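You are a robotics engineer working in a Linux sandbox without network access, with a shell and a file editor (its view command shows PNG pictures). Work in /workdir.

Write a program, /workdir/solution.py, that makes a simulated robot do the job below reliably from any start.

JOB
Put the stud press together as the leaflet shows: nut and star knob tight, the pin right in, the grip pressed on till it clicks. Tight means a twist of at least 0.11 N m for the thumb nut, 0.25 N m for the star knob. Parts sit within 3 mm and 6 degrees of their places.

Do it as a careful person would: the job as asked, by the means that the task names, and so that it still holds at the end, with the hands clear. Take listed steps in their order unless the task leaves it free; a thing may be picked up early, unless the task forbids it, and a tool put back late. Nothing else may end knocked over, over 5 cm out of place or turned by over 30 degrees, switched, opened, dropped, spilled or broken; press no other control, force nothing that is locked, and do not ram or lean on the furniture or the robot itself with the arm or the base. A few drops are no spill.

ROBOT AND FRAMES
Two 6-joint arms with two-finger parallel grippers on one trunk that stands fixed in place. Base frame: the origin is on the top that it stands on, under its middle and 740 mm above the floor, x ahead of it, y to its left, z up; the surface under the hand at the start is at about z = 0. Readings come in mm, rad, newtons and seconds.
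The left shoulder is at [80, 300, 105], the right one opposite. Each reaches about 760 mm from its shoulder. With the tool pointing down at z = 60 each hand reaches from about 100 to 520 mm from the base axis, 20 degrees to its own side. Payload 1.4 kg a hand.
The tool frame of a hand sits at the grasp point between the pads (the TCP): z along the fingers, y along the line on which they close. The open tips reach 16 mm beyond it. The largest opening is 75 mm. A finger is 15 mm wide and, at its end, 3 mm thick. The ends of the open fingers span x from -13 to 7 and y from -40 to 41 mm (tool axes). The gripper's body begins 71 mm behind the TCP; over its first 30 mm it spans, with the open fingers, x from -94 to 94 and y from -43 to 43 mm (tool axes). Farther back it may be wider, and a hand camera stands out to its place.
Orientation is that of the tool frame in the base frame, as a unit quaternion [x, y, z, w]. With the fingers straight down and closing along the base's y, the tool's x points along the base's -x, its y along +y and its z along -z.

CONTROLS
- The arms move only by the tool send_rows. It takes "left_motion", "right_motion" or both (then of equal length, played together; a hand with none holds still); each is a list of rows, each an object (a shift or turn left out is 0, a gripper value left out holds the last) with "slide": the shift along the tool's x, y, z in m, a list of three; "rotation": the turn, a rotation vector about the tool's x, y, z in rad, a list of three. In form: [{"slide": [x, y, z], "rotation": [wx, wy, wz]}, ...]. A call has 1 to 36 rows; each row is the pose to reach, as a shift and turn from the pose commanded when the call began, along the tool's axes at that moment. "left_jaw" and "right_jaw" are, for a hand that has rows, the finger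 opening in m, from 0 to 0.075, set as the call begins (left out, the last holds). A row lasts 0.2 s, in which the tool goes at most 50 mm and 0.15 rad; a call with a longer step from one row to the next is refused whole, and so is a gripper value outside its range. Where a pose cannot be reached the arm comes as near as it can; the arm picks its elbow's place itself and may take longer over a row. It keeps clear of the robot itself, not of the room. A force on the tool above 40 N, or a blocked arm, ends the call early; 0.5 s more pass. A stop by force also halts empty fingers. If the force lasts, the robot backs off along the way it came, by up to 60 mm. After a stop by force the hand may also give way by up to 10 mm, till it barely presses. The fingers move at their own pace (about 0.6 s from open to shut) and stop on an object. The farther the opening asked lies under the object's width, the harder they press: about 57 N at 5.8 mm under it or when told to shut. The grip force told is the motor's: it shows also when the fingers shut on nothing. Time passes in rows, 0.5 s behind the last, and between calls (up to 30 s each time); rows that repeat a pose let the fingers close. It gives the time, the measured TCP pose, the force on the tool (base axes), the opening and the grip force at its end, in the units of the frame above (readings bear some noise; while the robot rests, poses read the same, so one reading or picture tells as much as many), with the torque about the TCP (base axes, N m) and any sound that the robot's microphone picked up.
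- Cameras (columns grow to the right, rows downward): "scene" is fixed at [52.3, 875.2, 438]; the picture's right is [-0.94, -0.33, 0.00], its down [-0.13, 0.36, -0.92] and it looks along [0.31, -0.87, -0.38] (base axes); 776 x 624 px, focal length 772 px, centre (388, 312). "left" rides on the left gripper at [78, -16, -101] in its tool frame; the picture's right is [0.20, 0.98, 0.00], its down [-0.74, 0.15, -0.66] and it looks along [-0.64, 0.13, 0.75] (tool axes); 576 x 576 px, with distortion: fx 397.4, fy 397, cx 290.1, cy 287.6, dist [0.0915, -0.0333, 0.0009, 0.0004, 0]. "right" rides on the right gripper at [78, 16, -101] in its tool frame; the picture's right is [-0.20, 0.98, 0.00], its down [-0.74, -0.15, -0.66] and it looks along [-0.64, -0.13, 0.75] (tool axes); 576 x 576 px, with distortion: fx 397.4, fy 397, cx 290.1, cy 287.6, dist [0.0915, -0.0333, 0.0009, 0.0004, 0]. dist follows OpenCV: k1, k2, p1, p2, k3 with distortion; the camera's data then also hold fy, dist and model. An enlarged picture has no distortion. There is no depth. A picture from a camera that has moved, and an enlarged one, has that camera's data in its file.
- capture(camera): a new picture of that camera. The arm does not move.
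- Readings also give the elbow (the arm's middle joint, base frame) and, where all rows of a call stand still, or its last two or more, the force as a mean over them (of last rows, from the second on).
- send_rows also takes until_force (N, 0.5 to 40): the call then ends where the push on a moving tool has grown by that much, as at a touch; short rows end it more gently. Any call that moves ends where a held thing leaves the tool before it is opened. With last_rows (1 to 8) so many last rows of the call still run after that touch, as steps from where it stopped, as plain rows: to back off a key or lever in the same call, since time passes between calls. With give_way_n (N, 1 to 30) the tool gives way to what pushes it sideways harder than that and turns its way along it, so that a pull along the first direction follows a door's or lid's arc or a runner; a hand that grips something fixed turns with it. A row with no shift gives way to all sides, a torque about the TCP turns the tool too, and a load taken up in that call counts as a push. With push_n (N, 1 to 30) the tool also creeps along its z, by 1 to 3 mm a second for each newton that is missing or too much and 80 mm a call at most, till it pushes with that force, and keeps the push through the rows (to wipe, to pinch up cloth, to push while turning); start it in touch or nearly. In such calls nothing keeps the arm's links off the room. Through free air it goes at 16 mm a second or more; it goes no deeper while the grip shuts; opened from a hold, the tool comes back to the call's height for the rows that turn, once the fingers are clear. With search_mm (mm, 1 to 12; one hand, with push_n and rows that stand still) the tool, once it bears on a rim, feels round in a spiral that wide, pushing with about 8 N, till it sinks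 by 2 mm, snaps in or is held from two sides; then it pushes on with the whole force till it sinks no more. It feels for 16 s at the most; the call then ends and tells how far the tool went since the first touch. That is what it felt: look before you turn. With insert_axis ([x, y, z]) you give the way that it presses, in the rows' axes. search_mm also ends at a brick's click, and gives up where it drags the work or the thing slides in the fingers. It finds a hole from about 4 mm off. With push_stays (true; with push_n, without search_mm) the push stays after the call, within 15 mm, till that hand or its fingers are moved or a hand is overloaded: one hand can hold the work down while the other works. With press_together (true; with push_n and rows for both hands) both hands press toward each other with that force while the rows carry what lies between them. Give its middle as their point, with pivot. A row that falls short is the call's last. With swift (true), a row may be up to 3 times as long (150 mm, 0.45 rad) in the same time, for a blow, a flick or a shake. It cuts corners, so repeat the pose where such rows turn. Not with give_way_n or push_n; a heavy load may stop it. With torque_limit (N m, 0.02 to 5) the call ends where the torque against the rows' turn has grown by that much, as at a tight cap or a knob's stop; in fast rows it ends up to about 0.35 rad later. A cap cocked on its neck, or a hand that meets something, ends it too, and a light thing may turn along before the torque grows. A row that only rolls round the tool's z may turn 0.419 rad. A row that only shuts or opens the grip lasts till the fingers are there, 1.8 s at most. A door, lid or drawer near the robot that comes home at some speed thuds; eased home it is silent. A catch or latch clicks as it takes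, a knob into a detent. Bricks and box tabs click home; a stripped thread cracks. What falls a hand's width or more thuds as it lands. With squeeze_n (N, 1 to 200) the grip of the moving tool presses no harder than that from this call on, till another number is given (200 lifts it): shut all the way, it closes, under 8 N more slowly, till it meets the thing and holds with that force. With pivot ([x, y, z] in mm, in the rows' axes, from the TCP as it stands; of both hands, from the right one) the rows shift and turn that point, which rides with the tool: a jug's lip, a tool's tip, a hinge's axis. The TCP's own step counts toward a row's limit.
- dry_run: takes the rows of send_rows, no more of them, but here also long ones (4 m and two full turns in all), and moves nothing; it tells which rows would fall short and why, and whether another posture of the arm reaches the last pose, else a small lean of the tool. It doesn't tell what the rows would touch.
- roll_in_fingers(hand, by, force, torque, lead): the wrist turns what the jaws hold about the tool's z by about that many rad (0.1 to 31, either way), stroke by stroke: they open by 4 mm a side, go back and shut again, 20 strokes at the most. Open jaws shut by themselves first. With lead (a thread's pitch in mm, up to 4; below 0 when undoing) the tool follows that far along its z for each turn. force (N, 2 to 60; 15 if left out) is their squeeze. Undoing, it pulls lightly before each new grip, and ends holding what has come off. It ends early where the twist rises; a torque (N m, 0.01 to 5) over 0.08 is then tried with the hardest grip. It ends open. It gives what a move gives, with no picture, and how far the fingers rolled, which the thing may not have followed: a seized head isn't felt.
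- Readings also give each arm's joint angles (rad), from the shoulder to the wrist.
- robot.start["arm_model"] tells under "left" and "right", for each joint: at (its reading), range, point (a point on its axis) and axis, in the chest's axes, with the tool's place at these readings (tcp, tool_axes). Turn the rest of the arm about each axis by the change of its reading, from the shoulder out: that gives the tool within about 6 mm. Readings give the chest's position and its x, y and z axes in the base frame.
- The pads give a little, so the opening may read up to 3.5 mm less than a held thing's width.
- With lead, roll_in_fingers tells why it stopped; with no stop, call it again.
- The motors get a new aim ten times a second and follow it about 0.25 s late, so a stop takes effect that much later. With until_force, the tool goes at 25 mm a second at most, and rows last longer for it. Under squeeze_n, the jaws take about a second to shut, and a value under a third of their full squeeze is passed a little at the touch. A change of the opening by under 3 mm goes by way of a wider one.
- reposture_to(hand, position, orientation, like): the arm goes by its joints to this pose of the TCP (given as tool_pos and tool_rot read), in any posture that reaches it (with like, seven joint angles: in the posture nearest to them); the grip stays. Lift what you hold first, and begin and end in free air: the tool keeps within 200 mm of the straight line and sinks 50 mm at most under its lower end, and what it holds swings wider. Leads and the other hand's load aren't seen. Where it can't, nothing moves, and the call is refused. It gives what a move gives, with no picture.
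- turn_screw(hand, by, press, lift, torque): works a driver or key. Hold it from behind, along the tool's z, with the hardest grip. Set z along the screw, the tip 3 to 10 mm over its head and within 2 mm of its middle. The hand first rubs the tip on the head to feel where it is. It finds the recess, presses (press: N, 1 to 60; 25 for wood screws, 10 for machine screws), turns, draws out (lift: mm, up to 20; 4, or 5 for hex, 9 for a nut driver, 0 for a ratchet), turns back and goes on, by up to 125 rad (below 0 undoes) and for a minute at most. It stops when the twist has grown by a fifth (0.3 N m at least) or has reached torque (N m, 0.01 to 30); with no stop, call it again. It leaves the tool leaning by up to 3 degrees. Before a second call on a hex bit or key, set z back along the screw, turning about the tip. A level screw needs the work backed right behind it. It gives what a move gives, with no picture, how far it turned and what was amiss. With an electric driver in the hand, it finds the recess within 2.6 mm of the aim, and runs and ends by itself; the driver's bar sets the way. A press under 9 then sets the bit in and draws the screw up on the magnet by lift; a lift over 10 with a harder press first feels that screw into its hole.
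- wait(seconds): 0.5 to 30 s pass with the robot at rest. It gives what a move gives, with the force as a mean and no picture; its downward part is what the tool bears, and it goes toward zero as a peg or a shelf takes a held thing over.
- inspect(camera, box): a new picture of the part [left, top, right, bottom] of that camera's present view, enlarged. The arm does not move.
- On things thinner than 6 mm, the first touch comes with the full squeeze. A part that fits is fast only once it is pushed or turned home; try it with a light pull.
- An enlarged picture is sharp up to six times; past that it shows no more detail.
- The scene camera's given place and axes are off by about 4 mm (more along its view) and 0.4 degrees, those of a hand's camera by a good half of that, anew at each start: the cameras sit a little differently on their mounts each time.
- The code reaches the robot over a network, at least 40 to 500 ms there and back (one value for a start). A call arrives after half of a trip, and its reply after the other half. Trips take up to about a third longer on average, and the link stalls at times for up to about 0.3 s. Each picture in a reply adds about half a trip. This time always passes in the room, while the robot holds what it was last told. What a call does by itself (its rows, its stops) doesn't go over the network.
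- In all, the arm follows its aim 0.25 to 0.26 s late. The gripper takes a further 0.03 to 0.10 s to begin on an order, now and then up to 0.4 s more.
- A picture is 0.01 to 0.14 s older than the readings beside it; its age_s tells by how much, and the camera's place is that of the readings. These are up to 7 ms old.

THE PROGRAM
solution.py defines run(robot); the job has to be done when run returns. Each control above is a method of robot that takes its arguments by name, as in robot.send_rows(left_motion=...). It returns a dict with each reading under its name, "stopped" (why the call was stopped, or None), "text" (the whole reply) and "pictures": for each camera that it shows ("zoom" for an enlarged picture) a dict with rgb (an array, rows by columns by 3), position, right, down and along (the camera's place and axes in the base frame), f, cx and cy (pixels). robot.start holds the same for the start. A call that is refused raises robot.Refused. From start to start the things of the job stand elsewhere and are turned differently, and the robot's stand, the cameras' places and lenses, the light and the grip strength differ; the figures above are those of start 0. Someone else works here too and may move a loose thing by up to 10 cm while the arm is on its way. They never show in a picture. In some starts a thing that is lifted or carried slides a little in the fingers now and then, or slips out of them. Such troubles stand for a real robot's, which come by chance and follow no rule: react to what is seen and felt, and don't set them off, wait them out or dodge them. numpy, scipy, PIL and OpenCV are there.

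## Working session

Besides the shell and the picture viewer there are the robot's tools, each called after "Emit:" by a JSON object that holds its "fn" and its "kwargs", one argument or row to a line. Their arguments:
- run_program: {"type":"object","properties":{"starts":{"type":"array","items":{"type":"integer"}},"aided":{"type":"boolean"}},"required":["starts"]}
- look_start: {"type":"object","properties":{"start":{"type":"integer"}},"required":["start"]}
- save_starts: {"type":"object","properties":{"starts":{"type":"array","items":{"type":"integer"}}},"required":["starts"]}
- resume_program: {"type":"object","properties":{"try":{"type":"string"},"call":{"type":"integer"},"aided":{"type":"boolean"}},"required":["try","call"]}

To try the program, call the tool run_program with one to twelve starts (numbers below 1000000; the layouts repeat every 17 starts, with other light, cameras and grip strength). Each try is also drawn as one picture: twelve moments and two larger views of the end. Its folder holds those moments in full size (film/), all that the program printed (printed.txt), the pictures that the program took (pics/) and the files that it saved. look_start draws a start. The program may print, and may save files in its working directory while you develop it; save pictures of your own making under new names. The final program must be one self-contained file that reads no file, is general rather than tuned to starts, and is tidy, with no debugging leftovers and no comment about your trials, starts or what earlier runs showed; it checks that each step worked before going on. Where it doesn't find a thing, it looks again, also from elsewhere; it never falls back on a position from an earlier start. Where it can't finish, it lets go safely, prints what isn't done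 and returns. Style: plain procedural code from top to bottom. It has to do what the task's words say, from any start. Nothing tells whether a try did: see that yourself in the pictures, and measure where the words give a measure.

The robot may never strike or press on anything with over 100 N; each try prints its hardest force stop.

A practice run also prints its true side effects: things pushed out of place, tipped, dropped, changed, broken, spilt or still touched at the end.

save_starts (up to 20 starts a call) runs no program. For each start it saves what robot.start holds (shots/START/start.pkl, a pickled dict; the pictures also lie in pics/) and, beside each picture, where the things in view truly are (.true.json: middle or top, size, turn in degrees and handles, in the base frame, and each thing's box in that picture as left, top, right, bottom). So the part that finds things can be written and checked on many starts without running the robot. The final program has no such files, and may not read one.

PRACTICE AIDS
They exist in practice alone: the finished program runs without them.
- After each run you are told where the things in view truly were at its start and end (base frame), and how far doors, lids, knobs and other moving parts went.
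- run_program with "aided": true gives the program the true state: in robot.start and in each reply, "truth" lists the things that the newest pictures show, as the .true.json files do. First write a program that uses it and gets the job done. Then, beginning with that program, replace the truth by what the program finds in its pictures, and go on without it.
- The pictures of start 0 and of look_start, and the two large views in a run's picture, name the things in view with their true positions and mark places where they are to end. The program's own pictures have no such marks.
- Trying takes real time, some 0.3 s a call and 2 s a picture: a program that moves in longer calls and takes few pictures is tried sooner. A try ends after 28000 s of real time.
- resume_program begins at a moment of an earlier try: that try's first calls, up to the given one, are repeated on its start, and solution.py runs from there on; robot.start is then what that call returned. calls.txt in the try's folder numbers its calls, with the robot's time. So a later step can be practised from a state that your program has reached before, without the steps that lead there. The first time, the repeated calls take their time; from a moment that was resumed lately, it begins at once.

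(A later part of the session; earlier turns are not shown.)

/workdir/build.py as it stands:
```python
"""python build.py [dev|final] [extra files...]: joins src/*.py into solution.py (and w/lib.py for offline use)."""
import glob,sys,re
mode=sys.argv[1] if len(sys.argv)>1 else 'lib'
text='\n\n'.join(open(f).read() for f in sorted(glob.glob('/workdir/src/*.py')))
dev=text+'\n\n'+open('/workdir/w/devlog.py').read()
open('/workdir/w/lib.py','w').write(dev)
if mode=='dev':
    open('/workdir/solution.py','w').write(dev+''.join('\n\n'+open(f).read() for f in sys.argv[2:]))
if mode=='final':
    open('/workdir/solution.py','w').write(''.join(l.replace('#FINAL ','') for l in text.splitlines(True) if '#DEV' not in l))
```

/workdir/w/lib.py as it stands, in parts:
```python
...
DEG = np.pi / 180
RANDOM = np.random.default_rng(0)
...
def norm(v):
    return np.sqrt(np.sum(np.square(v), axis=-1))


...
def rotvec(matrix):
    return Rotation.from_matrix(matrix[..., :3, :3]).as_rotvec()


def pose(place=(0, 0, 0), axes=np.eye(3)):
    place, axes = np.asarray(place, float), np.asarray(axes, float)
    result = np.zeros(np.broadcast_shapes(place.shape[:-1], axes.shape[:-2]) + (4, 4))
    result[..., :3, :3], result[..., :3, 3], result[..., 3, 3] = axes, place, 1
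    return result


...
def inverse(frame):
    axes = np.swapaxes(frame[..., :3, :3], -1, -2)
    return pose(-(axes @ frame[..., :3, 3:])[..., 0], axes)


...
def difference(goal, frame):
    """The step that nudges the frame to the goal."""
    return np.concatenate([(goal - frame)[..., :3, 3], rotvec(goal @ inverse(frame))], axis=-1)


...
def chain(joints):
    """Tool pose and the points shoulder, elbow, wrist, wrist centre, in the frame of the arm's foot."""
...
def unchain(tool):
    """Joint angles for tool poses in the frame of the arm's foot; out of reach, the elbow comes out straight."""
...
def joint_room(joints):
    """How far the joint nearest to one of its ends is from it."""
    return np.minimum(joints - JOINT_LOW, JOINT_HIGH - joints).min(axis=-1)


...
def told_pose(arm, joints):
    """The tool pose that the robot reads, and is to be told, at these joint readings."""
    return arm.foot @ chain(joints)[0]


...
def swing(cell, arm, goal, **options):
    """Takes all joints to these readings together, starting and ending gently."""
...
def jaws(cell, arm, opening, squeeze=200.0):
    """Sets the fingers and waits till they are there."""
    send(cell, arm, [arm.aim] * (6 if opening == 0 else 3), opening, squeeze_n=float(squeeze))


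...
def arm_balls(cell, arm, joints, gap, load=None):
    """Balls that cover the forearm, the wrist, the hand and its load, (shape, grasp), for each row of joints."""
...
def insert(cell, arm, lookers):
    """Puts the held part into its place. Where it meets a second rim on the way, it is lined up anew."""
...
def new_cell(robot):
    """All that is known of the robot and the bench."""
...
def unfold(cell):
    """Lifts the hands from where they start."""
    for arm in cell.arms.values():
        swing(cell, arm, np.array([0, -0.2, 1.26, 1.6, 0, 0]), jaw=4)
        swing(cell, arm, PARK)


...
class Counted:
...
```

```bash
cd /workdir && cat src/13_assembling.py
```

```text
# ---------------------------------------------------------------- fitting parts

GENTLE = 27.0


def anchor(cell, view, host):
    """Corrects a view's pose so that a fixed piece of the press lies in the picture where it is known to be."""
    axes, sights = view.pose[:3, :3], sights_of(cell, host, [view])
    found = fit_shape(host.shape, host.pose, sights, block_diag(axes * [1, 1, 0.1], 0.01 * DEG * axes), (3.0, 1.5, 0.7))
    match, length = edge_match(host.shape, found, sights)
    log('   anchor', view.camera, match, length, (found - host.pose)[:3, 3])  #DEV
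    if match > 0.25 and length > 40:
        view.pose = host.pose @ inverse(found) @ view.pose
    return view


def agree_with(cell, views, host):
    """Makes views agree with a part's host. The lever has play in its fork, so it is measured anew first."""
    if host.name == "lever":
        match, place = refit(host, sights_of(cell, host, views), loose(1.5, 1.5, 1.5, 0.2))
        log('   lever', match, difference(place, host.pose) / [1, 1, 1, DEG, DEG, DEG])  #DEV
        if match > 0.25:
            host.pose = place
    return [anchor(cell, view, host) for view in views]


def seat_views(cell, thing, arms, middle, reach=42.0):
    """Enlarged pictures round a point of the press from these hands, made to agree with the part's host."""
    host = cell.things[STEPS[thing.name].host]
    reach *= 2 if host.name == "lever" else 1
    return agree_with(cell, [look(cell, arm, middle + reach * np.r_[np.eye(3), -np.eye(3)]) for arm in arms], host)


def post_watcher(cell, arm, thing):
    """Brings the other hand's camera to watch from the side as a held part is fitted. Gives the arms that can look."""
    step, watcher, (seat, way) = STEPS[thing.name], cell.arms[OTHER[arm.name]], seat_of(cell, thing)
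    if watcher.stays:
        return [arm, watcher]
    mouth = seat[:3, 3] + way * (0 if thing.name == "lever" else step.depth)
    own = unit(np.cross(way, np.cross(camera_pose(arm, arm.joints)[:3, 3] - mouth, way)))
    points = mouth + np.outer(np.linspace(8, HOVER + 14, 40), way) + RANDOM.uniform(-7, 7, (40, 3))
    angles = np.linspace(*stroke_ends(cell, arm, thing), 6) if step.twist else np.zeros(1)
    tools = seat @ turn(Z, angles) @ inverse(arm.grasp)
    arm.booked = list(joints_for(arm, np.r_[tools, tools[:1] @ pose(-BACK * Z)]))
    posted = go_and_see(cell, watcher, points, screens_for(cell, [thing]), lambda ways: 2 * (ways @ own) ** 2 + 2 * abs(ways @ way - 0.3))
    arm.booked = []
    return [arm, watcher] if posted else [arm]


def tool_at(cell, arm, out):
    """The tool's pose with the held part so far out from its place. The ram goes by way of where the spring stands."""
    seat, way = seat_of(cell, arm.holds)
    if arm.holds.name == "ram":
        seat = shifted(seat, (cell.things["spring"].pose - seat)[:3, 3] * [1, 1, 0] * np.interp(out, [82, 94], [0, 0.7]))
    return shifted(seat, way * out) @ inverse(arm.grasp)


def line_up(cell, arm, lookers, out, within, free):
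    """Runs the held part up to so far out from its place till the cameras see it come there, but for the free direction."""
    for attempt in range(7):
        goal = tool_at(cell, arm, out)
        trace(cell, arm, joints_for(arm, goal) + arm.run_up)
        measure_grasp(cell, arm, seat_views(cell, arm.holds, lookers, arm.holds.pose[:3, 3]))
        miss = difference(tool_at(cell, arm, out) @ arm.grasp, arm.holds.pose)
        log('   line', miss / [1, 1, 1, DEG, DEG, DEG])  #DEV
        correct(arm, goal, 0.6 if attempt else 1.0)
        if attempt and norm(np.cross(miss[:3], free)) < within and norm(miss[:3]) < 2 and norm(miss[3:]) < 1.5 * DEG:
            break


def feel_round(cell, arm, goal, way, push):
    """Leads the soft arm round in a widening spiral, so that a part that bears on a rim slips into the hole."""
    across = unit(np.cross(way, RANDOM.normal(size=3)))
    shifts = rot(np.outer(np.arange(30) * 0.7, way)) @ across * np.r_[np.linspace(1.5, 5 + push, 27), 3, 1.5, 0][:, None]
    trace(cell, arm, joints_for(arm, shifted(goal, shifts)), -push * way)


def feed_in(cell, arm, lookers, mouth):
    """Tries the held part in a mouth so far out from its place and, if it enters, feeds it on, pushing where it sticks.

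    Gives how far it is still out.
    """
    thing, step, (seat, way) = arm.holds, STEPS[arm.holds.name], seat_of(cell, arm.holds)
    trace(cell, arm, joints_for(arm, tool_at(cell, arm, max(mouth - 4.5, -1.0))) + arm.run_up)
    pushes = [push for push in (0, 0, 1.5, 3, 6, 9, 13, 18, 24, 30) if push <= step.push]
    before, stuck, cell.clicked = mouth, 0, False
    while True:
        if thing.name == "lever":
            measure_grasp(cell, arm, seat_views(cell, thing, lookers, thing.pose[:3, 3]))
        out = off_seat(cell, thing)[0]
        log('   feed', pushes[stuck], out, difference(thing.pose, seat) / [1, 1, 1, DEG, DEG, DEG], arm.force)  #DEV
        stuck = max(stuck - 2, 0) if out < before - 2.3 else stuck + 1
        home = cell.clicked if thing.name == "grip" else out < (step.caught if step.twist else step.short + 0.8)
        entered = out < mouth - (10 if thing.name == "grip" else 2.3)
        if home or stuck >= (len(pushes) if entered else 1 if mouth in (0, 100) else 3):
            return out
        goal, before = tool_at(cell, arm, max(out - (4 if stuck else 8), step.short - 2)), min(out, before)
        if stuck and pushes[stuck] < 5:
            feel_round(cell, arm, goal, way, pushes[stuck])
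        else:
            slide(cell, arm, goal, 2.5, push=-pushes[stuck] * way)


def bring_to_press(cell, arm, tool):
    """Carries the held part to just off its place, which has this tool pose. Gives the arms whose cameras see it."""
    thing, step = arm.holds, STEPS[arm.holds.name]
    thing.spin = inverse(cell.things[step.host].pose @ step.seat) @ tool @ arm.grasp
    hover = tool_at(cell, arm, step.depth + HOVER)
    park(cell, cell.arms[OTHER[arm.name]])
    travel(cell, arm, joints_for(arm, hover))
    settle(cell, arm, hover, 2.0)
    lookers = post_watcher(cell, arm, thing)
    measure_grasp(cell, arm, [look(cell, each, outline_of(thing)) for each in lookers])
    snapshot(cell, 'hover ' + thing.name)  #DEV
    return lookers


def insert(cell, arm, lookers):
    """Puts the held part into its place. Where it meets a second rim on the way, it is lined up anew."""
    thing, step = arm.holds, STEPS[arm.holds.name]
    mouth, way = step.depth, seat_of(cell, thing)[1]
    for _ in range(6):
        arm.run_up = run_up(arm, tool_at(cell, arm, mouth), way)
        line_up(cell, arm, lookers, mouth + 3.5, 0.8, way)
        out = feed_in(cell, arm, lookers, mouth)
        if out < step.caught:
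            return
        mouth = out + 0.5 if 12 < out < mouth - 6 else mouth
    raise Trouble(f"the {thing.name} would not go in")


def fetch_and_insert(cell, thing):
    """Gives the arm that now holds the part in its place, and the arms whose cameras see it."""
    arm, tool = fetch(cell, thing)
    snapshot(cell, 'held ' + thing.name)  #DEV
    lookers = bring_to_press(cell, arm, tool)
    insert(cell, arm, lookers)
    return arm, lookers


def inspect_seat(cell, thing, lookers):
    """Measures a part that was let go on the press. Tells whether it is there."""
    middle, reach = outline_of(thing).mean(axis=0), max(42.0, thing.shape.radius)
    sights = sights_of(cell, thing, seat_views(cell, thing, lookers, middle, reach))
    thing.pose = max(spun(thing, thing.pose), key=lambda guess: edge_match(
        thing.shape, fit_shape(thing.shape, guess, sights, loose(1, 8, 1, 0.5)), sights))
    match, thing.pose = refit(thing, sights, loose(2, 3 if len(thing.turns) == 1 else 12, 2, 1))
    log('  seated', thing.name, 'match', match, np.array(off_seat(cell, thing)) / [1, 1, DEG], difference(thing.pose, seat_of(cell, thing)[0]) / [1, 1, 1, DEG, DEG, DEG])  #DEV
    show(cell, 'seated', sights, thing, thing.pose)  #DEV
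    return match > 0.3


def sits(cell, thing, within=None):
    """Whether a part is right in its place or, given a distance, about in line with it and no farther out than that."""
    out, beside, askew = off_seat(cell, thing)
    within, play = (within, 1.8) if within else (min(STEPS[thing.name].caught + 0.3, 2.4), 1.0)
    return -2.5 * play < out < within and beside < 2.4 * play and askew < 5.5 * DEG * play


def stroke_gap(thing):
    return 2 * norm(thing.shape.corners[:, :2]).max() + LEAVE - 1


def stroke_ends(cell, arm, thing):
    """The angles between which the hand has room to turn a part on its thread."""
    angles, space = np.arange(-120, 121, 4) * DEG, surroundings(cell, arm, [thing.name], alone=True)
    joints = joints_for(arm, seat_of(cell, thing)[0] @ turn(Z, angles) @ inverse(arm.grasp))
    ease = np.minimum(50 * joint_room(joints) - 2, clearance(cell, space, arm, joints, stroke_gap(thing)))
    stretches = ndimage.label(ease >= min(ease[24:31].min(), 1.0))[0]
    low, high = angles[stretches == stretches[30]][[0, -1]]
    return low, min(high, low + 144 * DEG)


def screw_on(cell, arm, lookers):
    """Turns the held part down its thread stroke by stroke, till the wrist has twice felt it tight.

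    The fingers squeeze only so hard that they slip before the thread comes to harm.
    """
    thing, step, (seat, way) = arm.holds, STEPS[arm.holds.name], seat_of(cell, arm.holds)
    (low, high), grasp = stroke_ends(cell, arm, thing), shifted(arm.grasp, -Y * arm.grasp[1, 3])
    log('  strokes', low / DEG, high / DEG)  #DEV

    def sweep(start, end, waits, **options):
        angles = np.r_[[start] * waits, np.linspace(start, end, int(abs(end - start) / 0.13) + 2)]
        return trace(cell, arm, joints_for(arm, shifted(seat, way * max(out, 0)) @ turn(Z, angles) @ inverse(grasp)), **options)

    arm.holds, out, squeeze, twists = None, off_seat(cell, thing)[0], GENTLE, []
    advance, turned, tight = step.pitch * (high - low) / (2 * np.pi), 0.0, 0
    for stroke in range(int((step.depth + 6) / advance)):
        stopped = sweep(high if stroke else 0.0, low, 0, push=-way * 3 * (out > step.caught - 2.5), torque_limit=1.2 * step.twist)
        twists.append((arm.torque + np.cross((arm.tool - seat)[:3, 3], arm.force) / 1000) @ way)
        tight += stopped or twists[-1] - np.clip(np.median(twists), -0.03, 0.08) > step.twist
        out, turned = out - advance, turned + high - low
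        log('   turn', stroke, out, 'twist', twists[-1], arm.force, arm.gap, arm.squeeze, (unchain(inverse(arm.foot) @ arm.aim) - arm.motors) / DEG)  #DEV
        sweep(low, high, 3, jaw=stroke_gap(thing))
        if tight == 2 or turned > (6 if out < 3 else 12):
            thing.pose = shifted(thing.pose, way * (max(out, 0) - off_seat(cell, thing)[0]))
            if not (inspect_seat(cell, thing, lookers) and sits(cell, thing, step.depth)):
                raise Trouble(f"the {thing.name} is not on its thread")
            if tight == 2 and sits(cell, thing):
                return
            if off_seat(cell, thing)[0] > out + 0.6 * step.pitch and sits(cell, thing):
                squeeze *= 1.3
            out, turned, tight = off_seat(cell, thing)[0], 0.0, tight * sits(cell, thing)
        jaws(cell, arm, 0, min(squeeze, 200))
        if not -8 < arm.gap - arm.width < 5:
            raise Trouble(f"the {thing.name} is not on its thread")
    raise Trouble(f"the {thing.name} would not come tight")


def push_home(cell, thing, push):
    """Presses on a part's end with the shut fingertips."""
    way, out = seat_of(cell, thing)[1], off_seat(cell, thing)[0]
    axes = Rotation.random(4000, RANDOM).as_matrix()
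    axes = axes[axes[:, :, 2] @ way < -0.4]
    tools = pose(apply(seat_of(cell, thing)[0], Z * thing.shape.corners[:, 2].max()), axes) @ pose([-1.5, 0, -16])
    costs = [handling_costs(cell, arm, surroundings(cell, arm, [thing.name], alone=True), tools, 0.0, (out + HOVER) * way)
             + 3 * angle_between(axes[:, :, 2], -way) for arm in cell.arms.values()]
    if not np.isfinite(np.min(costs)):
        raise Trouble(f"the {thing.name} cannot be reached")
    side, k = divmod(np.argmin(costs), len(tools))
    arm, tool = cell.arms[HANDS[side]], tools[k]
    park(cell, cell.arms[OTHER[arm.name]])
    travel(cell, arm, joints_for(arm, shifted(tool, (out + HOVER) * way)), 1.0)
    settle(cell, arm, shifted(tool, (out + 7) * way), 1.0)
    slide(cell, arm, shifted(tool, (out - 2) * way), 2.0)
    for share in (0.5, 1.0):
        slide(cell, arm, tool, 2.0, push=-way * share * push)
        log('   push', difference(arm.tool, tool)[:3], arm.force)  #DEV
    slide(cell, arm, shifted(tool, (out + HOVER) * way))


def press_in(cell, thing, within):
    """Presses a part that is on its way in till it is seen to be right in and, if it is the grip, has clicked."""
    host = cell.things[STEPS[thing.name].host]
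    shown = [thing, host] if host.name == "lever" else [thing]
    for attempt in range(5):
        middle = outline_of(thing).mean(axis=0)
        outline = np.r_[middle + 50 * np.eye(3), middle - 50 * np.eye(3), outline_of(shown[-1])]
        views = look_round(cell, shown, outline, 2, across=[1.5 * seat_of(cell, thing)[1]])
        riding = inverse(host.pose) @ thing.pose
        sights = sights_of(cell, thing, agree_with(cell, views, host))
        thing.pose = host.pose @ riding
        match, thing.pose = refit(thing, sights, loose(2, 1, 1))
        log('  pressed', match, np.array(off_seat(cell, thing)) / [1, 1, DEG], cell.clicked)  #DEV
        show(cell, 'seated', sights, thing, thing.pose)  #DEV
        if match < 0.3 or not on_press(cell, thing):
            thing.fitted = thing.checked = False
            raise Trouble(f"the {thing.name} is not where it was put")
        if off_seat(cell, thing)[0] < within and (cell.clicked or thing.name != "grip"):
            return
        push_home(cell, thing, STEPS[thing.name].push * min(attempt + 1, 3) / 3)
        thing.pose = seat_of(cell, thing)[0]
    raise Trouble(f"the {thing.name} would not go right in")


def take_in_place(cell, thing):
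    """Takes hold of a part that is already on its thread. Gives the arm."""
    out, way = off_seat(cell, thing)[0], seat_of(cell, thing)[1]
    arm, costs, tools = min(((arm, *seat_options(cell, arm, thing, thing.grasps)) for arm in cell.arms.values()),
                            key=lambda option: option[1].min())
    grasp, spin = np.unravel_index(costs.argmin(), costs.shape)
    arm.grasp, arm.width = thing.grasps.poses[grasp], thing.grasps.widths[grasp]
    thing.spin = thing.spin @ inverse(seat_of(cell, thing)[0]) @ tools[grasp, spin] @ arm.grasp
    tool = shifted(tools[grasp, spin], way * max(out, 0))
    park(cell, cell.arms[OTHER[arm.name]])
    travel(cell, arm, joints_for(arm, tool @ pose(-BACK * Z)), stroke_gap(thing))
    settle(cell, arm, tool @ pose(-BACK * Z), 1.5)
    settle(cell, arm, tool, 1.0, 3)
    jaws(cell, arm, 0, GENTLE)
    arm.holds, thing.pose = thing, arm.tool @ arm.grasp
    return arm


def in_place(cell, thing, within=None):
    """Whether a part that no hand holds is already on the press, as after it has slipped into its place."""
    if holder_of(cell, thing):
        return False
    locate(cell, thing)
    return sits(cell, thing, within)


def confirm(cell, thing, lookers):
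    """Makes sure that a part sits in its place."""
    if not (inspect_seat(cell, thing, lookers) and sits(cell, thing)):
        thing.fitted = thing.checked = False
        raise Trouble(f"the {thing.name} does not sit right")


def leave_in_place(cell, arm, thing, lookers):
    back_off(cell, arm, max(arm.gap, arm.width + LEAVE))
    confirm(cell, thing, lookers)


def fit_part(cell, thing):
    """Fetches a part, puts it in its place and makes sure that it sits there."""
    if not in_place(cell, thing):
        arm, lookers = fetch_and_insert(cell, thing)
        leave_in_place(cell, arm, thing, lookers)
    thing.fitted = True


def fit_ram(cell, ram):
    """Puts the ram through spring and bore, and lets go of it only if the spring is still there to bear it."""
    spring = cell.things["spring"]
    if not in_place(cell, ram):
        arm, tool = fetch(cell, ram)
        snapshot(cell, 'held ram')  #DEV
        lookers = bring_to_press(cell, arm, tool)
        confirm(cell, spring, lookers)
        insert(cell, arm, lookers)
        confirm(cell, spring, lookers)
        leave_in_place(cell, arm, ram, lookers)
    ram.fitted = True


def fit_threaded(cell, thing):
    """Fetches the nut or the knob, sets it on its stud and screws it tight."""
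    if in_place(cell, thing, STEPS[thing.name].depth + 2):
        arm = take_in_place(cell, thing)
        lookers = post_watcher(cell, arm, thing)
    else:
        arm, lookers = fetch_and_insert(cell, thing)
    screw_on(cell, arm, lookers)
    leave_in_place(cell, arm, thing, lookers)
    if thing.name == "knob":
        remeasure(cell, cell.things["head"], loose(1, 2, 0.2, 0.1))
    thing.fitted = True


def remeasure(cell, thing, spread):
    """Measures a fitted part from several sides, as others are to go onto it."""
    thing.pose = seat_of(cell, thing)[0]
    views = look_round(cell, [thing], outline_of(thing), 3)
    views = [anchor(cell, view, cell.things[STEPS[thing.name].host]) for view in views]
    match, place = refit(thing, sights_of(cell, thing, views), spread)
    log('  again', thing.name, match, difference(place, seat_of(cell, thing)[0]) / [1, 1, 1, DEG, DEG, DEG])  #DEV
    show(cell, 'seated', sights_of(cell, thing, views), thing, place)  #DEV
    if match > 0.3:
        thing.pose = place


def reserve_room(cell):
    """Chooses a posture for the hand with the pin that leaves the hand with the lever a good one too."""
    (left, right), lever, pin = cell.arms.values(), cell.things["lever"], cell.things["pin"]
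    left.reserved, options = [], [(np.inf, [])]
    costs, tools = seat_options(cell, right, lever, lever.grasps)
    for k in np.argsort(costs[:, 0])[:40:5]:
        right.reserved = [joints_for(right, tools[k, 0])]
        pin_costs, pin_tools = seat_options(cell, left, pin, pin.grasps)
        tool = pin_tools.reshape(-1, 4, 4)[pin_costs.argmin()]
        options.append((costs[k, 0] + pin_costs.min(), joints_for(left, shifted(tool, np.outer([0, 45], seat_of(cell, pin)[1])))))
    log('  reserve', [round(float(option[0]), 1) for option in options])  #DEV
    left.reserved, right.reserved = min(options, key=lambda option: option[0])[1], []


def fit_lever(cell, lever):
    """The lever would tip out of its fork, so the right hand goes on holding it there; the left has the pin ready."""
    (left, right), pin = cell.arms.values(), cell.things["pin"]
    if not holder_of(cell, lever):
        if not left.holds:
            locate(cell, pin)
            if lying_options(cell, left, pin, pin.grasps, pin.pose[None], lift_for(cell, pin))[0].min() > 4:
                fetch(cell, pin)
        if left.holds:
            set_aside(cell, left)
        reserve_room(cell)
    right.reserved = [joints_for(right, fetch(cell, lever)[1])]
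    snapshot(cell, 'got lever')  #DEV
    fetch(cell, pin)
    lookers = fetch_and_insert(cell, lever)[1]
    line_up(cell, right, lookers, 0.0, 0.5, seat_of(cell, pin)[1])
    right.stays = lever.fitted = True


def fit_pin(cell, pin):
    """Puts the pin through fork and lever, lets go of both, and presses the pin right in."""
    left, right = cell.arms.values()
    if not in_place(cell, pin, 12.0 if right.stays else 22.0):
        if not right.stays:
            cell.things["lever"].fitted = False
            raise Trouble("the lever is without its pin")
        fetch_and_insert(cell, pin)
        back_off(cell, left, left.width + LEAVE)
    if right.stays:
        back_off(cell, right, right.width + SPARE)
    left.reserved = right.reserved = []
    snapshot(cell, 'pin in')  #DEV
    press_in(cell, pin, 1.2)
    pin.fitted = True


def fit_grip(cell, grip):
    """Slides the grip onto the lever, presses it on till it clicks, and sees that the pin has not worked its way out."""
    remeasure(cell, cell.things["lever"], loose(0.5, 2))
    if not in_place(cell, grip, 25.0):
        arm = fetch_and_insert(cell, grip)[0]
        back_off(cell, arm, arm.width + LEAVE)
        if cell.clicked:
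            grip.pose = seat_of(cell, grip)[0]
    press_in(cell, grip, 2.5)
    press_in(cell, cell.things["pin"], 1.2)
    grip.fitted = True
```

```bash
cd /workdir && sed -n '/def hand_shapes/,/^def /p' src/06_parts.py; cat w/off.py; cat w/devlog.py
```

```text
def hand_shapes():
    """A finger with its pad in the plane y = 0, the gripper's body, and the camera on its stalk in its own frame."""
    tip = box((-3, 6), (0, 2.5), [16])
    knuckle = box((-26, 6.5), (0, 5.5), [-8])
    root = np.r_[box((-62, 7.5), (0, 19), [-41]), box((-62, 7.5), (0, 27), (-58, -64))]
    finger = [np.r_[tip, knuckle], np.r_[knuckle, root], box((-94, -62), (0, 27), (-64, -46))]
    body = [box((-94, 8), (-43, 43), (-84, -60)), lathe([(29, -84), (29, -197)], (-44, 0)),
            box((-94, -70), (-15, 15), (-110, -84))]
    camera = [box((-11, 11), (-11, 11), (-24, -2)), np.r_[box((-4, 4), [0], (-17, -9)), box((-4, 4), [85], (52, 64))]]

    def slack(centres):
        return np.minimum(1.2 + 0.085 * (16 - centres[:, 2]), 8.0)

    return {"finger": new_shape(finger, slack=slack),
            "thumb": new_shape([piece * [1, -1, 1] for piece in finger], slack=slack),
            "palm": new_shape(body, spacing=4.0, slack=slack),
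            "camera": new_shape(camera, spacing=4.0, slack=lambda centres: np.full(len(centres), 7.0))}


def star_lobes():
from s1 import *
import os
def shapes():
    f='/workdir/w/SH.pkl'
    if os.path.getmtime(f)<max(os.path.getmtime(x) for x in glob.glob('/workdir/src/0[56]*')): pickle.dump({**hand_shapes(),**press_shapes()},open(f,'wb'))
    return pickle.load(open(f,'rb'))
SH=shapes()
def pic(run,n):
    name,before,place,vs=pickle.load(open(glob.glob(f'/workdir/runs/{run}*/{n:03d}.pkl')[0],'rb'))
    for v in vs: v.rgb=cv2.imdecode(v.rgb,1); v.screens=[(SH[a],b) for a,b in v.screens]
    return name,before,place,[(v,v.screens) for v in vs]
import os as _os, time as _time, pickle as _pickle
np.set_printoptions(precision=2, suppress=True, linewidth=220)
_LOG = open('log.txt', 'w') if '/runs/' in _os.getcwd() else None
_T0 = _time.time()
def log(*a):
    a = [f'{x:.2f}' if isinstance(x, (float, np.floating)) else x for x in a]
    print(f'[{_time.time()-_T0:.0f}]', *a, file=_LOG, flush=True)
def overlay(view, items, screens=(), crop=None, size=480, col=(0,255,255)):
    im = view.rgb[..., ::-1].copy(); o=np.zeros(2); k=size/im.shape[0]
    if crop is not None:
        px=project(view,crop); h=np.ptp(px,axis=0).max()/2+10; c=(px.min(0)+px.max(0))/2; o=c-h; k=size/(2*h)
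    else: o=o-.5+.5/k
    im=cv2.warpAffine(im,np.array([[k,0,-o[0]*k],[0,k,-o[1]*k]]),(size,size),flags=cv2.INTER_CUBIC)
    im=(255*(im/255)**.75).astype(np.uint8)
    for shape,place in items:
        e,out=seen_edges(view,shape,place,[s for s in list(screens)+list(items) if s[1] is not place])
        for p in np.round((project(view,apply(place,e[:,:3]))-o)*k).astype(int):
            if 0<=p[0]<size and 0<=p[1]<size: im[p[1]:p[1]+2,p[0]:p[0]+2]=col
    return im[::-1,::-1].copy() if view.camera!='scene' else im
_N=[0]
def show(cell, tag, sights, thing, place):
    if _LOG is None or not sights: return
    _N[0]+=1; ims=[]
    for view,screens in sights:
        items=[(thing.shape,place)]
        if tag in('grasp','seated') and thing.name in STEPS:
            h=cell.things[STEPS[thing.name].host]
            if h.pose is not None: items.append((h.shape,h.pose))
        ims.append(overlay(view,items,screens,size=576))
    cv2.imwrite(f'{_N[0]:03d}_{tag}_{thing.name}.jpg',np.hstack(ims)); log('      pic',_N[0])
    vs=[]
    for v,s in sights:
        w=Record(**v.__dict__); w.shades=w.colours=None; w.rgb=cv2.imencode('.png',v.rgb)[1]
        names={id(x):n for n,x in cell.shapes.items()}; w.screens=[(names[id(a)],b) for a,b in s]; vs.append(w)
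    _pickle.dump((thing.name,thing.pose,place,vs),open(f'{_N[0]:03d}.pkl','wb'))
class Counted:
    def __init__(s, robot, n=0): s.r=robot; s.n=n; s.start=robot.start; s.Refused=robot.Refused; s.t=0; s.f=open('replies.txt','w')
    def __getattr__(s, name):
        f=getattr(s.r,name)
        def call(**k):
            s.n+=1; r=f(**k); s.t=r.get('t',s.t)
            print('#',s.n,name,{a:(len(b) if 'motion' in a else b) for a,b in k.items()},'\n'+r['text'],file=s.f,flush=True)
            for l in r['text'].splitlines():
                if any(w in l.lower() for w in ('sound','heard','click','thud','crack','microphone')): log('SOUND',s.n,l)
            return r
        return call
def keep(cell, tag, views):
    robot,cell.robot=cell.robot,None
    _pickle.dump((cell,views,None,{}),open(f'{tag}.pkl','wb')); cell.robot=robot
def snapshot(cell, tag):
    robot=cell.robot; r=robot.wait(seconds=0.5); cell.robot=None
    _pickle.dump((robot.n,cell),open(f'snap_{robot.n}.pkl','wb')); cell.robot=robot
    open('/workdir/w/snaps.txt','a').write(f"{_os.getcwd()}/snap_{robot.n}.pkl {r['t']} {sum(r['left_tool_pos'])+sum(r['right_tool_pos'])}\n")
    log('SNAP',tag,'call',robot.n,'t',r['t'],'cpu',_time.process_time())
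    if tag in HOOKS: HOOKS.pop(tag)(cell)
HOOKS={}
def resumed(robot):
    S=robot.start
    if S['t']<1: return None
    rows=[l.split() for l in open('/workdir/w/snaps.txt')]
    f=min(rows,key=lambda r:abs(float(r[1])-S['t'])+abs(float(r[2])-sum(S['left_tool_pos'])-sum(S['right_tool_pos'])))
    n,cell=_pickle.load(open(f[0],'rb')); log('RESUMED',f,S['t']); cell.robot=Counted(robot,n)
    cell.shapes.update(press_shapes())
    for t in cell.things.values(): t.grasps=possible_grasps(cell.shapes,t.name); t.pairs=None; t.shape=cell.shapes[t.name]
    take_readings(cell,S)
    for t in cell.things.values():
        t.__dict__.setdefault('handled',False); t.failures=0
    return cell
def record(arm):
    if _LOG: open('rec.txt','a').write(' '.join(map(str,[SIDE[arm.name],int(arm.holds is not None),*unchain(inverse(arm.foot)@arm.aim),*arm.motors,*arm.force,*arm.torque]))+'\n')
```

```bash
cd /workdir && grep -n "TROUBLE\|STOP\|plan head\|SNAP before head" runs/017_start21/log.txt | tr -s ' ' | cut -c1-140 | head -24; n=$(grep -n -i "blocked" runs/017_start21/replies.txt | head -1 | cut -d: -f1); sed -n "$((n-35)),$((n+14))p" runs/017_start21/replies.txt | grep -v "^right\|^chest" | cut -c1-300; grep -l blocked runs/01[5-7]*/replies.txt
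```

```text
186:[680] STOP left stopped in row 13 (left hand): the torque grew by the amount asked; the commanded pose is now the measured one [ 0.52 -1
241:[908] STOP left stopped in row 5 (left hand): the torque grew by the amount asked; the commanded pose is now the measured one [-0.8 1.2 
243:[914] STOP left stopped in row 5 (left hand): the torque grew by the amount asked; the commanded pose is now the measured one [ 3.2 -3.4
253:[924] SNAP before head call 385 t 1042.60 cpu 98.38
256:[937] plan head 13.11 pick_up left 24
270:[967] plan head 7.21 put_down left 24
271:[977] STOP left stopped in row 4 (left hand): the arm was blocked; the commanded pose is now the measured one [ 0.38 -1.45 -3.94] 
272:[977] TROUBLE the left arm fell short: stopped in row 4 (left hand): the arm was blocked; the commanded pose is now the measured one
273:[985] STOP left stopped in row 17 (left hand): the arm was blocked; the commanded pose is now the measured one [ 1.23 -1.58 -4.97] 
274:[985] TROUBLE the left arm fell short: stopped in row 17 (left hand): the arm was blocked; the commanded pose is now the measured one
275:[992] STOP left stopped in row 16 (left hand): the arm was blocked; the commanded pose is now the measured one [ 0.78 -1.08 -4.93] 
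276:[992] TROUBLE the left arm fell short: stopped in row 16 (left hand): the arm was blocked; the commanded pose is now the measured one
277:[998] STOP left stopped in row 14 (left hand): the arm was blocked; the commanded pose is now the measured one [ 0.21 -0.85 -5.47] 
278:[998] TROUBLE the left arm fell short: stopped in row 14 (left hand): the arm was blocked; the commanded pose is now the measured one
279:[999] SNAP before head call 417 t 1131.60 cpu 104.34
280:[1001] plan head 7.45 put_down left 23
289:[1021] TROUBLE something is in the left hand's way
290:[1027] STOP left stopped in row 17 (left hand): the arm was blocked; the commanded pose is now the measured one [ 1.94 -3.31 -4.78] 
291:[1027] TROUBLE the left arm fell short: stopped in row 17 (left hand): the arm was blocked; the commanded pose is now the measured one
292:[1035] STOP left stopped in row 19 (left hand): the arm was blocked; the commanded pose is now the measured one [ 1.55 -3.21 -4.84] 
293:[1035] TROUBLE the left arm fell short: stopped in row 19 (left hand): the arm was blocked; the commanded pose is now the measured one
294:[1048] STOP left stopped in row 18 (left hand): the arm was blocked; the commanded pose is now the measured one [ 0.72 -0.68 -4.22] 
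295:[1048] TROUBLE the left arm fell short: stopped in row 18 (left hand): the arm was blocked; the commanded pose is now the measured one
296:[1050] SNAP before head call 433 t 1174.00 cpu 106.80
left joints allow a turn about the tool's z of: [1.745, -2.269]
# 410 send_rows {'left_motion': 4} 
t: 1113.0
left_tool_pos: [301.5, -319.4, 105.7]
left_tool_rot: [0.622, 0.478, -0.484, 0.388]
left_ft_force: [-0.9, 1.2, -2.5]
left_mean force: [0.38, -1.45, -3.94]
left_torque: [-0.05, -0.01, 0.04]
left_finger_gap: 24.8
left_grip_force: 49.8
left_joint angles: [1.04, 0.923, 0.0, 1.105, -0.138, 0.827, -0.241]
left_elbow: [177.1, 101.0, 263.9]
left joints allow a turn about the tool's z of: [1.745, -2.269]
stops so far: 1
stopped in row 4 (left hand): the arm was blocked; the commanded pose is now the measured one
# 411 wait {'seconds': 0.5} 
t: 1114.3
left_tool_pos: [301.5, -319.5, 105.9]
left_tool_rot: [0.622, 0.478, -0.484, 0.388]
left_ft_force: [-0.1, -0.3, -2.5]
left_mean force: [0.01, 0.21, -2.08]
left_torque: [-0.03, 0.01, 0.02]
left_finger_gap: 25.0
left_grip_force: 49.9
left_joint angles: [1.04, 0.923, 0.0, 1.105, -0.138, 0.827, -0.241]
left_elbow: [177.1, 101.0, 263.9]
runs/017_start21/replies.txt
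```

```bash
cd /workdir && sed -n 253,272p runs/017_start21/log.txt | grep -v ' pic ' | tr -s ' ' | cut -c1-160; for c in 407 408 409 412 413; do grep -A9 "^# $c " runs/017_start21/replies.txt | grep "^#\|left_tool_pos\|left_joint\|mean force" | tr '\n' ' '; echo; done; cat > w/b1.py <<'E'
import numpy as np,sys
sys.path.insert(0,'/workdir/w')
from lib import *
R=np.loadtxt('/workdir/runs/017_start21/rec.txt')
d=[]
for r in R:
    a,m=r[2:8],r[8:14]
    d.append(np.r_[r[0],r[1],norm((chain(a)[0]-chain(m)[0])[:3,3]),norm(difference(chain(a)[0],chain(m)[0])[3:])/DEG,(a-m)/DEG,m])
d=np.array(d)
k=np.flatnonzero(d[:,2]>18)
for i in range(k[0]-2,k[0]+16): print(i,d[i])
import glob
for f in sorted(glob.glob('/workdir/runs/017*/rec.txt')):
    R=np.loadtxt(f,ndmin=2)
    if len(R)<50: continue
    e=norm((chain(R[:,2:8])[0]-chain(R[:,8:14])[0])[:,:3,3]); o=np.argsort(-e)[:5]
    print(f[14:-8],e[o],R[o,1],abs(R[:,2:8]-R[:,8:14]).max(0)/DEG)
E
python3 build.py lib; python3 w/b1.py
```

```text
[924] SNAP before head call 385 t 1042.60 cpu 98.38
[936] close head 2 match 0.69 0.00 [ 0.85 -1.21 2.06 0.07 0. 0.05] [ 76.7 -70.37 2.38]
[937] plan head 13.11 pick_up left 24
[948] settle [-1.84 -0.05 -1.56] [-0.05 0.05 -0.6 ]
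[948] settle [-0.18 -0.08 0.62] [0.06 0.02 0.2 ]
[949] hover head left match 0.70 456.25 [-0.69 0.34 -0. -0. -0.01 -0.23]
[950] settle [ 1.94 -1.73 3.18] [-0.52 -0.08 0.22]
[951] settle [1.82 0.27 0.16] [ 0.06 -0.09 0.47]
[951] settle [-0.14 1.01 -1.1 ] [ 0.06 -0.14 -0.01]
[954] shut 25.00 of 24.60 50.10 [ 1.23 0.13 1.74 -0.57 -0.1 0.03]
[962] settle [-3.86 2.82 -1.89] [ 0.61 0.71 -0.13]
[964] settle [-2.99 2.5 -2.85] [ 0.79 0.45 -0.24]
[965] settle [-1.66 0.96 -1.07] [ 0.42 0.11 -0.27]
[967] grasp head 1 match 0.80 [ 3.6 -0.34 1.34 -0.04 0.61 -0.02] gap 25.00
[967] plan head 7.21 put_down left 24
[977] STOP left stopped in row 4 (left hand): the arm was blocked; the commanded pose is now the measured one [ 0.38 -1.45 -3.94] 
[977] TROUBLE the left arm fell short: stopped in row 4 (left hand): the arm was blocked; the commanded pose is now the measured one
# 407 send_rows {'left_motion': 3}  left_tool_pos: [103.4, -21.8, 127.9] left_mean force: [1.18, -1.17, -4.16] left_joint angles: [1.079, -0.445, 0.0, 2.751, -0.447, 0.742, -0.286] 
# 408 inspect {'camera': 'left', 'box': [0, 0, 576, 576]}  # 409 send_rows {'left_motion': 23}  left_tool_pos: [303.8, -324.2, 139.6] left_mean force: [-2.11, 3.45, -5.11] 
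# 409 send_rows {'left_motion': 23}  left_tool_pos: [303.8, -324.2, 139.6] left_mean force: [-2.11, 3.45, -5.11] left_joint angles: [1.04, 0.895, 0.0, 1.084, -0.173, 0.815, -0.241] 
# 412 send_rows {'left_motion': 17}  left_tool_pos: [302.1, -318.6, 112.6] left_mean force: [1.23, -1.58, -4.97] left_joint angles: [1.04, 0.909, 0.0, 1.112, -0.141, 0.829, -0.237] 
# 413 wait {'seconds': 0.5}  left_tool_pos: [302.1, -318.6, 112.7] left_mean force: [0.49, -0.91, -4.23] left_joint angles: [1.04, 0.909, 0.0, 1.112, -0.141, 0.829, -0.237] 
281 [ 1.    0.    2.12  0.22  0.05  0.61  0.   -0.29  0.12  0.26 -1.08 -0.34  2.59 -0.38  0.82  0.29]
282 [ 1.    0.    1.96  0.31  0.06  0.45 -0.18  0.11 -0.14  0.25 -1.08 -0.33  2.59 -0.39  0.83  0.29]
283 [ 1.    1.   32.9   7.55  0.01 -1.19 -1.29 -5.07  1.3  -0.15 -1.07 -0.44  2.5  -0.2   0.83  0.3 ]
284 [ 1.    1.   32.81  7.55  0.01 -1.17 -1.27 -5.1   1.3  -0.15 -1.07 -0.44  2.5  -0.2   0.83  0.3 ]
285 [ 1.    1.   30.52  6.86 -0.1  -1.17 -1.38 -4.2   1.32 -0.06 -1.07 -0.44  2.51 -0.21  0.83  0.29]
286 [ 1.    1.   30.2   6.64 -0.1  -1.14 -1.62 -3.61  1.37  0.14 -1.08 -0.45  2.51 -0.21  0.83  0.29]
287 [ 1.    1.   52.49  8.64 -0.01 -2.08 -1.58 -4.88  0.6   0.12 -1.04  0.9   0.84  0.07  0.76  0.24]
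288 [ 1.    1.    0.    0.    0.    0.    0.    0.    0.    0.   -1.04  0.92  0.87  0.1   0.74  0.24]
289 [ 1.    1.    0.    0.    0.    0.    0.    0.    0.    0.   -1.04  0.91  0.87  0.1   0.74  0.24]
290 [ 1.    1.    0.    0.    0.    0.    0.    0.    0.    0.   -1.04  0.89  0.88  0.06  0.76  0.23]
291 [ 1.    1.    0.    0.    0.    0.    0.    0.    0.    0.   -1.04  0.89  0.88  0.06  0.75  0.23]
292 [ 1.    1.    2.    0.89  0.01  1.3  -3.06  2.56  0.29  1.31 -0.99  1.01  0.52  0.17  0.9   0.3 ]
293 [ 1.    1.    1.85  1.04 -0.02  0.4  -1.44  1.52  0.28  1.32 -0.99  1.03  0.53  0.15  0.9   0.3 ]
294 [ 1.    1.    3.6   0.75  0.04  0.13 -0.03  0.73  0.51  0.38 -0.99  1.07  0.5   0.26  0.89  0.33]
295 [ 1.    1.    4.39  0.83  0.08 -0.41  1.11 -0.    0.63  0.11 -0.99  1.09  0.5   0.28  0.89  0.32]
296 [ 1.    1.    3.78  0.73  0.05 -0.78  1.28 -0.08  0.68  0.05 -0.99  1.09  0.52  0.27  0.89  0.32]
297 [ 1.    1.    5.44  1.29 -0.03 -0.09  0.18  1.27  0.84  0.62 -0.99  1.1   0.52  0.3   0.87  0.34]
298 [ 1.    1.    6.54  1.23 -0.07 -0.7   1.56  0.19  0.83  0.31 -0.99  1.11  0.48  0.33  0.87  0.35]
017_start19 [43.51 39.19 35.3  31.73 28.98] [1. 1. 1. 1. 1.] [3.91 2.09 1.97 4.77 6.52 1.83]
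017_start20 [20.91 19.58 19.46 19.44 19.27] [1. 1. 1. 1. 1.] [1.31 1.34 2.5  3.15 3.91 1.12]
017_start21 [60.18 57.89 52.49 51.91 32.9 ] [1. 1. 1. 1. 1.] [29.51  9.84 19.58 10.56 27.04 14.32]
017_start24 [26.01 23.87 23.73 23.3  23.01] [1. 1. 1. 1. 1.] [2.67 1.87 2.33 4.29 4.56 1.93]
017_start29 [31.19 30.52 30.43 29.43 25.02] [1. 1. 1. 1. 1.] [1.58 1.71 2.27 3.79 2.61 1.68]
017_start31 [30.31 29.79 29.71 29.18 24.27] [1. 1. 1. 1. 1.] [ 5.82 14.05  6.93  9.51  4.69 23.27]
017_start33 [30.04 29.73 29.62 29.23 28.79] [1. 1. 1. 1. 1.] [3.73 2.32 2.02 4.45 2.62 2.26]
017_start40 [29.68 24.5  17.53 17.51 17.49] [1. 1. 0. 0. 1.] [2.07 2.03 1.91 3.77 3.91 1.72]
```

```bash
cd /workdir && cat build.py && cat > w/exp_dry.py <<'E'
def run(robot):
    cell = new_cell(Counted(robot)); unfold(cell)
    left, right = cell.arms.values()
    for a in (left,right): jaws(cell,a,31)
    swing(cell,left,np.array([-0.6,-0.1,1.0,0.6,0,0]))
    for a in (left,right): a.errors=np.zeros(22)
    posts = [(0, 0, z, 45) for z in range(0, 800, 25)] + [(*right.foot[:2, 3], z, 65) for z in (30, 100)] + [(*left.foot[:2, 3], z, 45) for z in (20, 60, 100)]
    theirs=np.r_[arm_balls(cell,right,right.motors[None],31.)[0],posts]
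    def clear(q):
        b=arm_balls(cell,left,q,31.)
        return np.array([(cdist(x[:,:3],theirs[:,:3])-x[:,3:]-theirs[:,3]).min() for x in b]), (b[...,2]-b[...,3]).min(1)
    out=[]; t0=_time.time()
    while len(out)<330 and _time.time()-t0<420:
        kind=len(out)%3
        c=[[80,-300,60],[0,0,80],[80,300,60]][kind]
        tools=pose(c+RANDOM.uniform([-40,-170,-50],[170,170,50],(3000,3)),Rotation.random(3000,RANDOM).as_matrix())
        q=unchain(inverse(left.foot)@tools); q=q[(joint_room(q)>0.03)&(tools[:,2,2]<0.1)][:25]
        if not len(q): continue
        cl,low=clear(q); q=q[(cl<0)&(cl>-25)&(low>-5)]
        for g in q[:4]:
            way=np.linspace(left.motors,g,100); cl=clear(way[::3])[0]
            if (chain(way*(np.arange(6)>0))[1][:,3,0]<30).any(): continue
            k=3*int(np.argmax(cl<45))-3
            if k<60: continue
            qs=np.r_[np.linspace(way[0],way[k],13)[1:],np.linspace(way[k],g,25)[1:]]
            steps=inverse(left.aim)@told_pose(left,qs)
            try: r=robot.dry_run(left_motion=[{"slide": (s[:3, 3] / 1000).tolist(), "rotation": rotvec(s).tolist()} for s in steps])
            except robot.Refused as e: print(e); continue
            out.append((kind,qs,r['text'])); break
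    cell.robot=None
    _pickle.dump((cell,out,theirs),open('dry.pkl','wb'))
    print(len(out)); print(out[0][2][-500:])
E
python3 build.py dev w/exp_dry.py
```

```text
"""python build.py [dev|final] [extra files...]: joins src/*.py into solution.py (and w/lib.py for offline use)."""
import glob,sys,re
mode=sys.argv[1] if len(sys.argv)>1 else 'lib'
text='\n\n'.join(open(f).read() for f in sorted(glob.glob('/workdir/src/*.py')))
dev=text+'\n\n'+open('/workdir/w/devlog.py').read()
open('/workdir/w/lib.py','w').write(dev)
if mode=='dev':
    open('/workdir/solution.py','w').write(dev+''.join('\n\n'+open(f).read() for f in sys.argv[2:]))
if mode=='final':
    open('/workdir/solution.py','w').write(''.join(l.replace('#FINAL ','') for l in text.splitlines(True) if '#DEV' not in l))
```

Emit:
{"fn": "run_program", "kwargs": {
  "starts": [0]
}}

```text
start 0: the program ran to its end; ended at 156 s after 337 calls; force stops 0; side effects: none; picture: runs/018_start0/film.png
truly, at the start (base frame, mm): lower die middle [425.0, 359.0, 37.0], turned -81.0 degrees; edge guide middle [337.0, 425.0, 10.0], turned -94.0 degrees; press head middle [447.0, -68.0, 48.0], turned -49.0 degrees; return spring middle [338.0, 317.0, 13.0], turned -55.0 degrees; press ram middle [432.0, 314.0, 58.0], turned -81.0 degrees; press lever middle [257.0, -181.0, 16.0], turned 9.0 degrees; pivot pin middle [469.0, 104.0, 22.0], turned -27.0 degrees; thumb nut middle [336.0, 230.0, 12.0], turned 84.0 degrees; star knob middle [219.0, 165.0, 13.0], turned 68.0 degrees; lever grip middle [312.0, -162.0, 23.0], turned 9.0 degrees; parts block middle [432.0, 314.0, 18.0], turned -81.0 degrees; lever rest middle [283.0, -167.0, 9.0], turned -81.0 degrees; press leaflet middle [630.0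, 71.0, 133.0], turned -91.0 degrees
truly, at the end (base frame, mm): lower die middle [425.0, 359.0, 37.0], turned -81.0 degrees; edge guide middle [337.0, 425.0, 10.0], turned -94.0 degrees; press head middle [447.0, -68.0, 48.0], turned -49.0 degrees; return spring middle [338.0, 317.0, 13.0], turned -55.0 degrees; press ram middle [432.0, 314.0, 58.0], turned -81.0 degrees; press lever middle [257.0, -181.0, 16.0], turned 9.0 degrees; pivot pin middle [469.0, 104.0, 22.0], turned -27.0 degrees; thumb nut middle [336.0, 230.0, 12.0], turned 84.0 degrees; star knob middle [219.0, 165.0, 13.0], turned 68.0 degrees; lever grip middle [312.0, -162.0, 23.0], turned 9.0 degrees; lever rest middle [283.0, -167.0, 9.0], turned -81.0 degrees; press leaflet middle [630.0, 71.0, 133.0], turned -91.0 degrees
330
left hand would fall short: row 33, 34, 35, 36 (row 33: the arm would meet the other arm; short by 7.0 mm and 0.017 rad; no clear posture reaches the last pose from here; it does with the tool turned by [-0.367, -0.052, 0.367] rad about the base axes)
```

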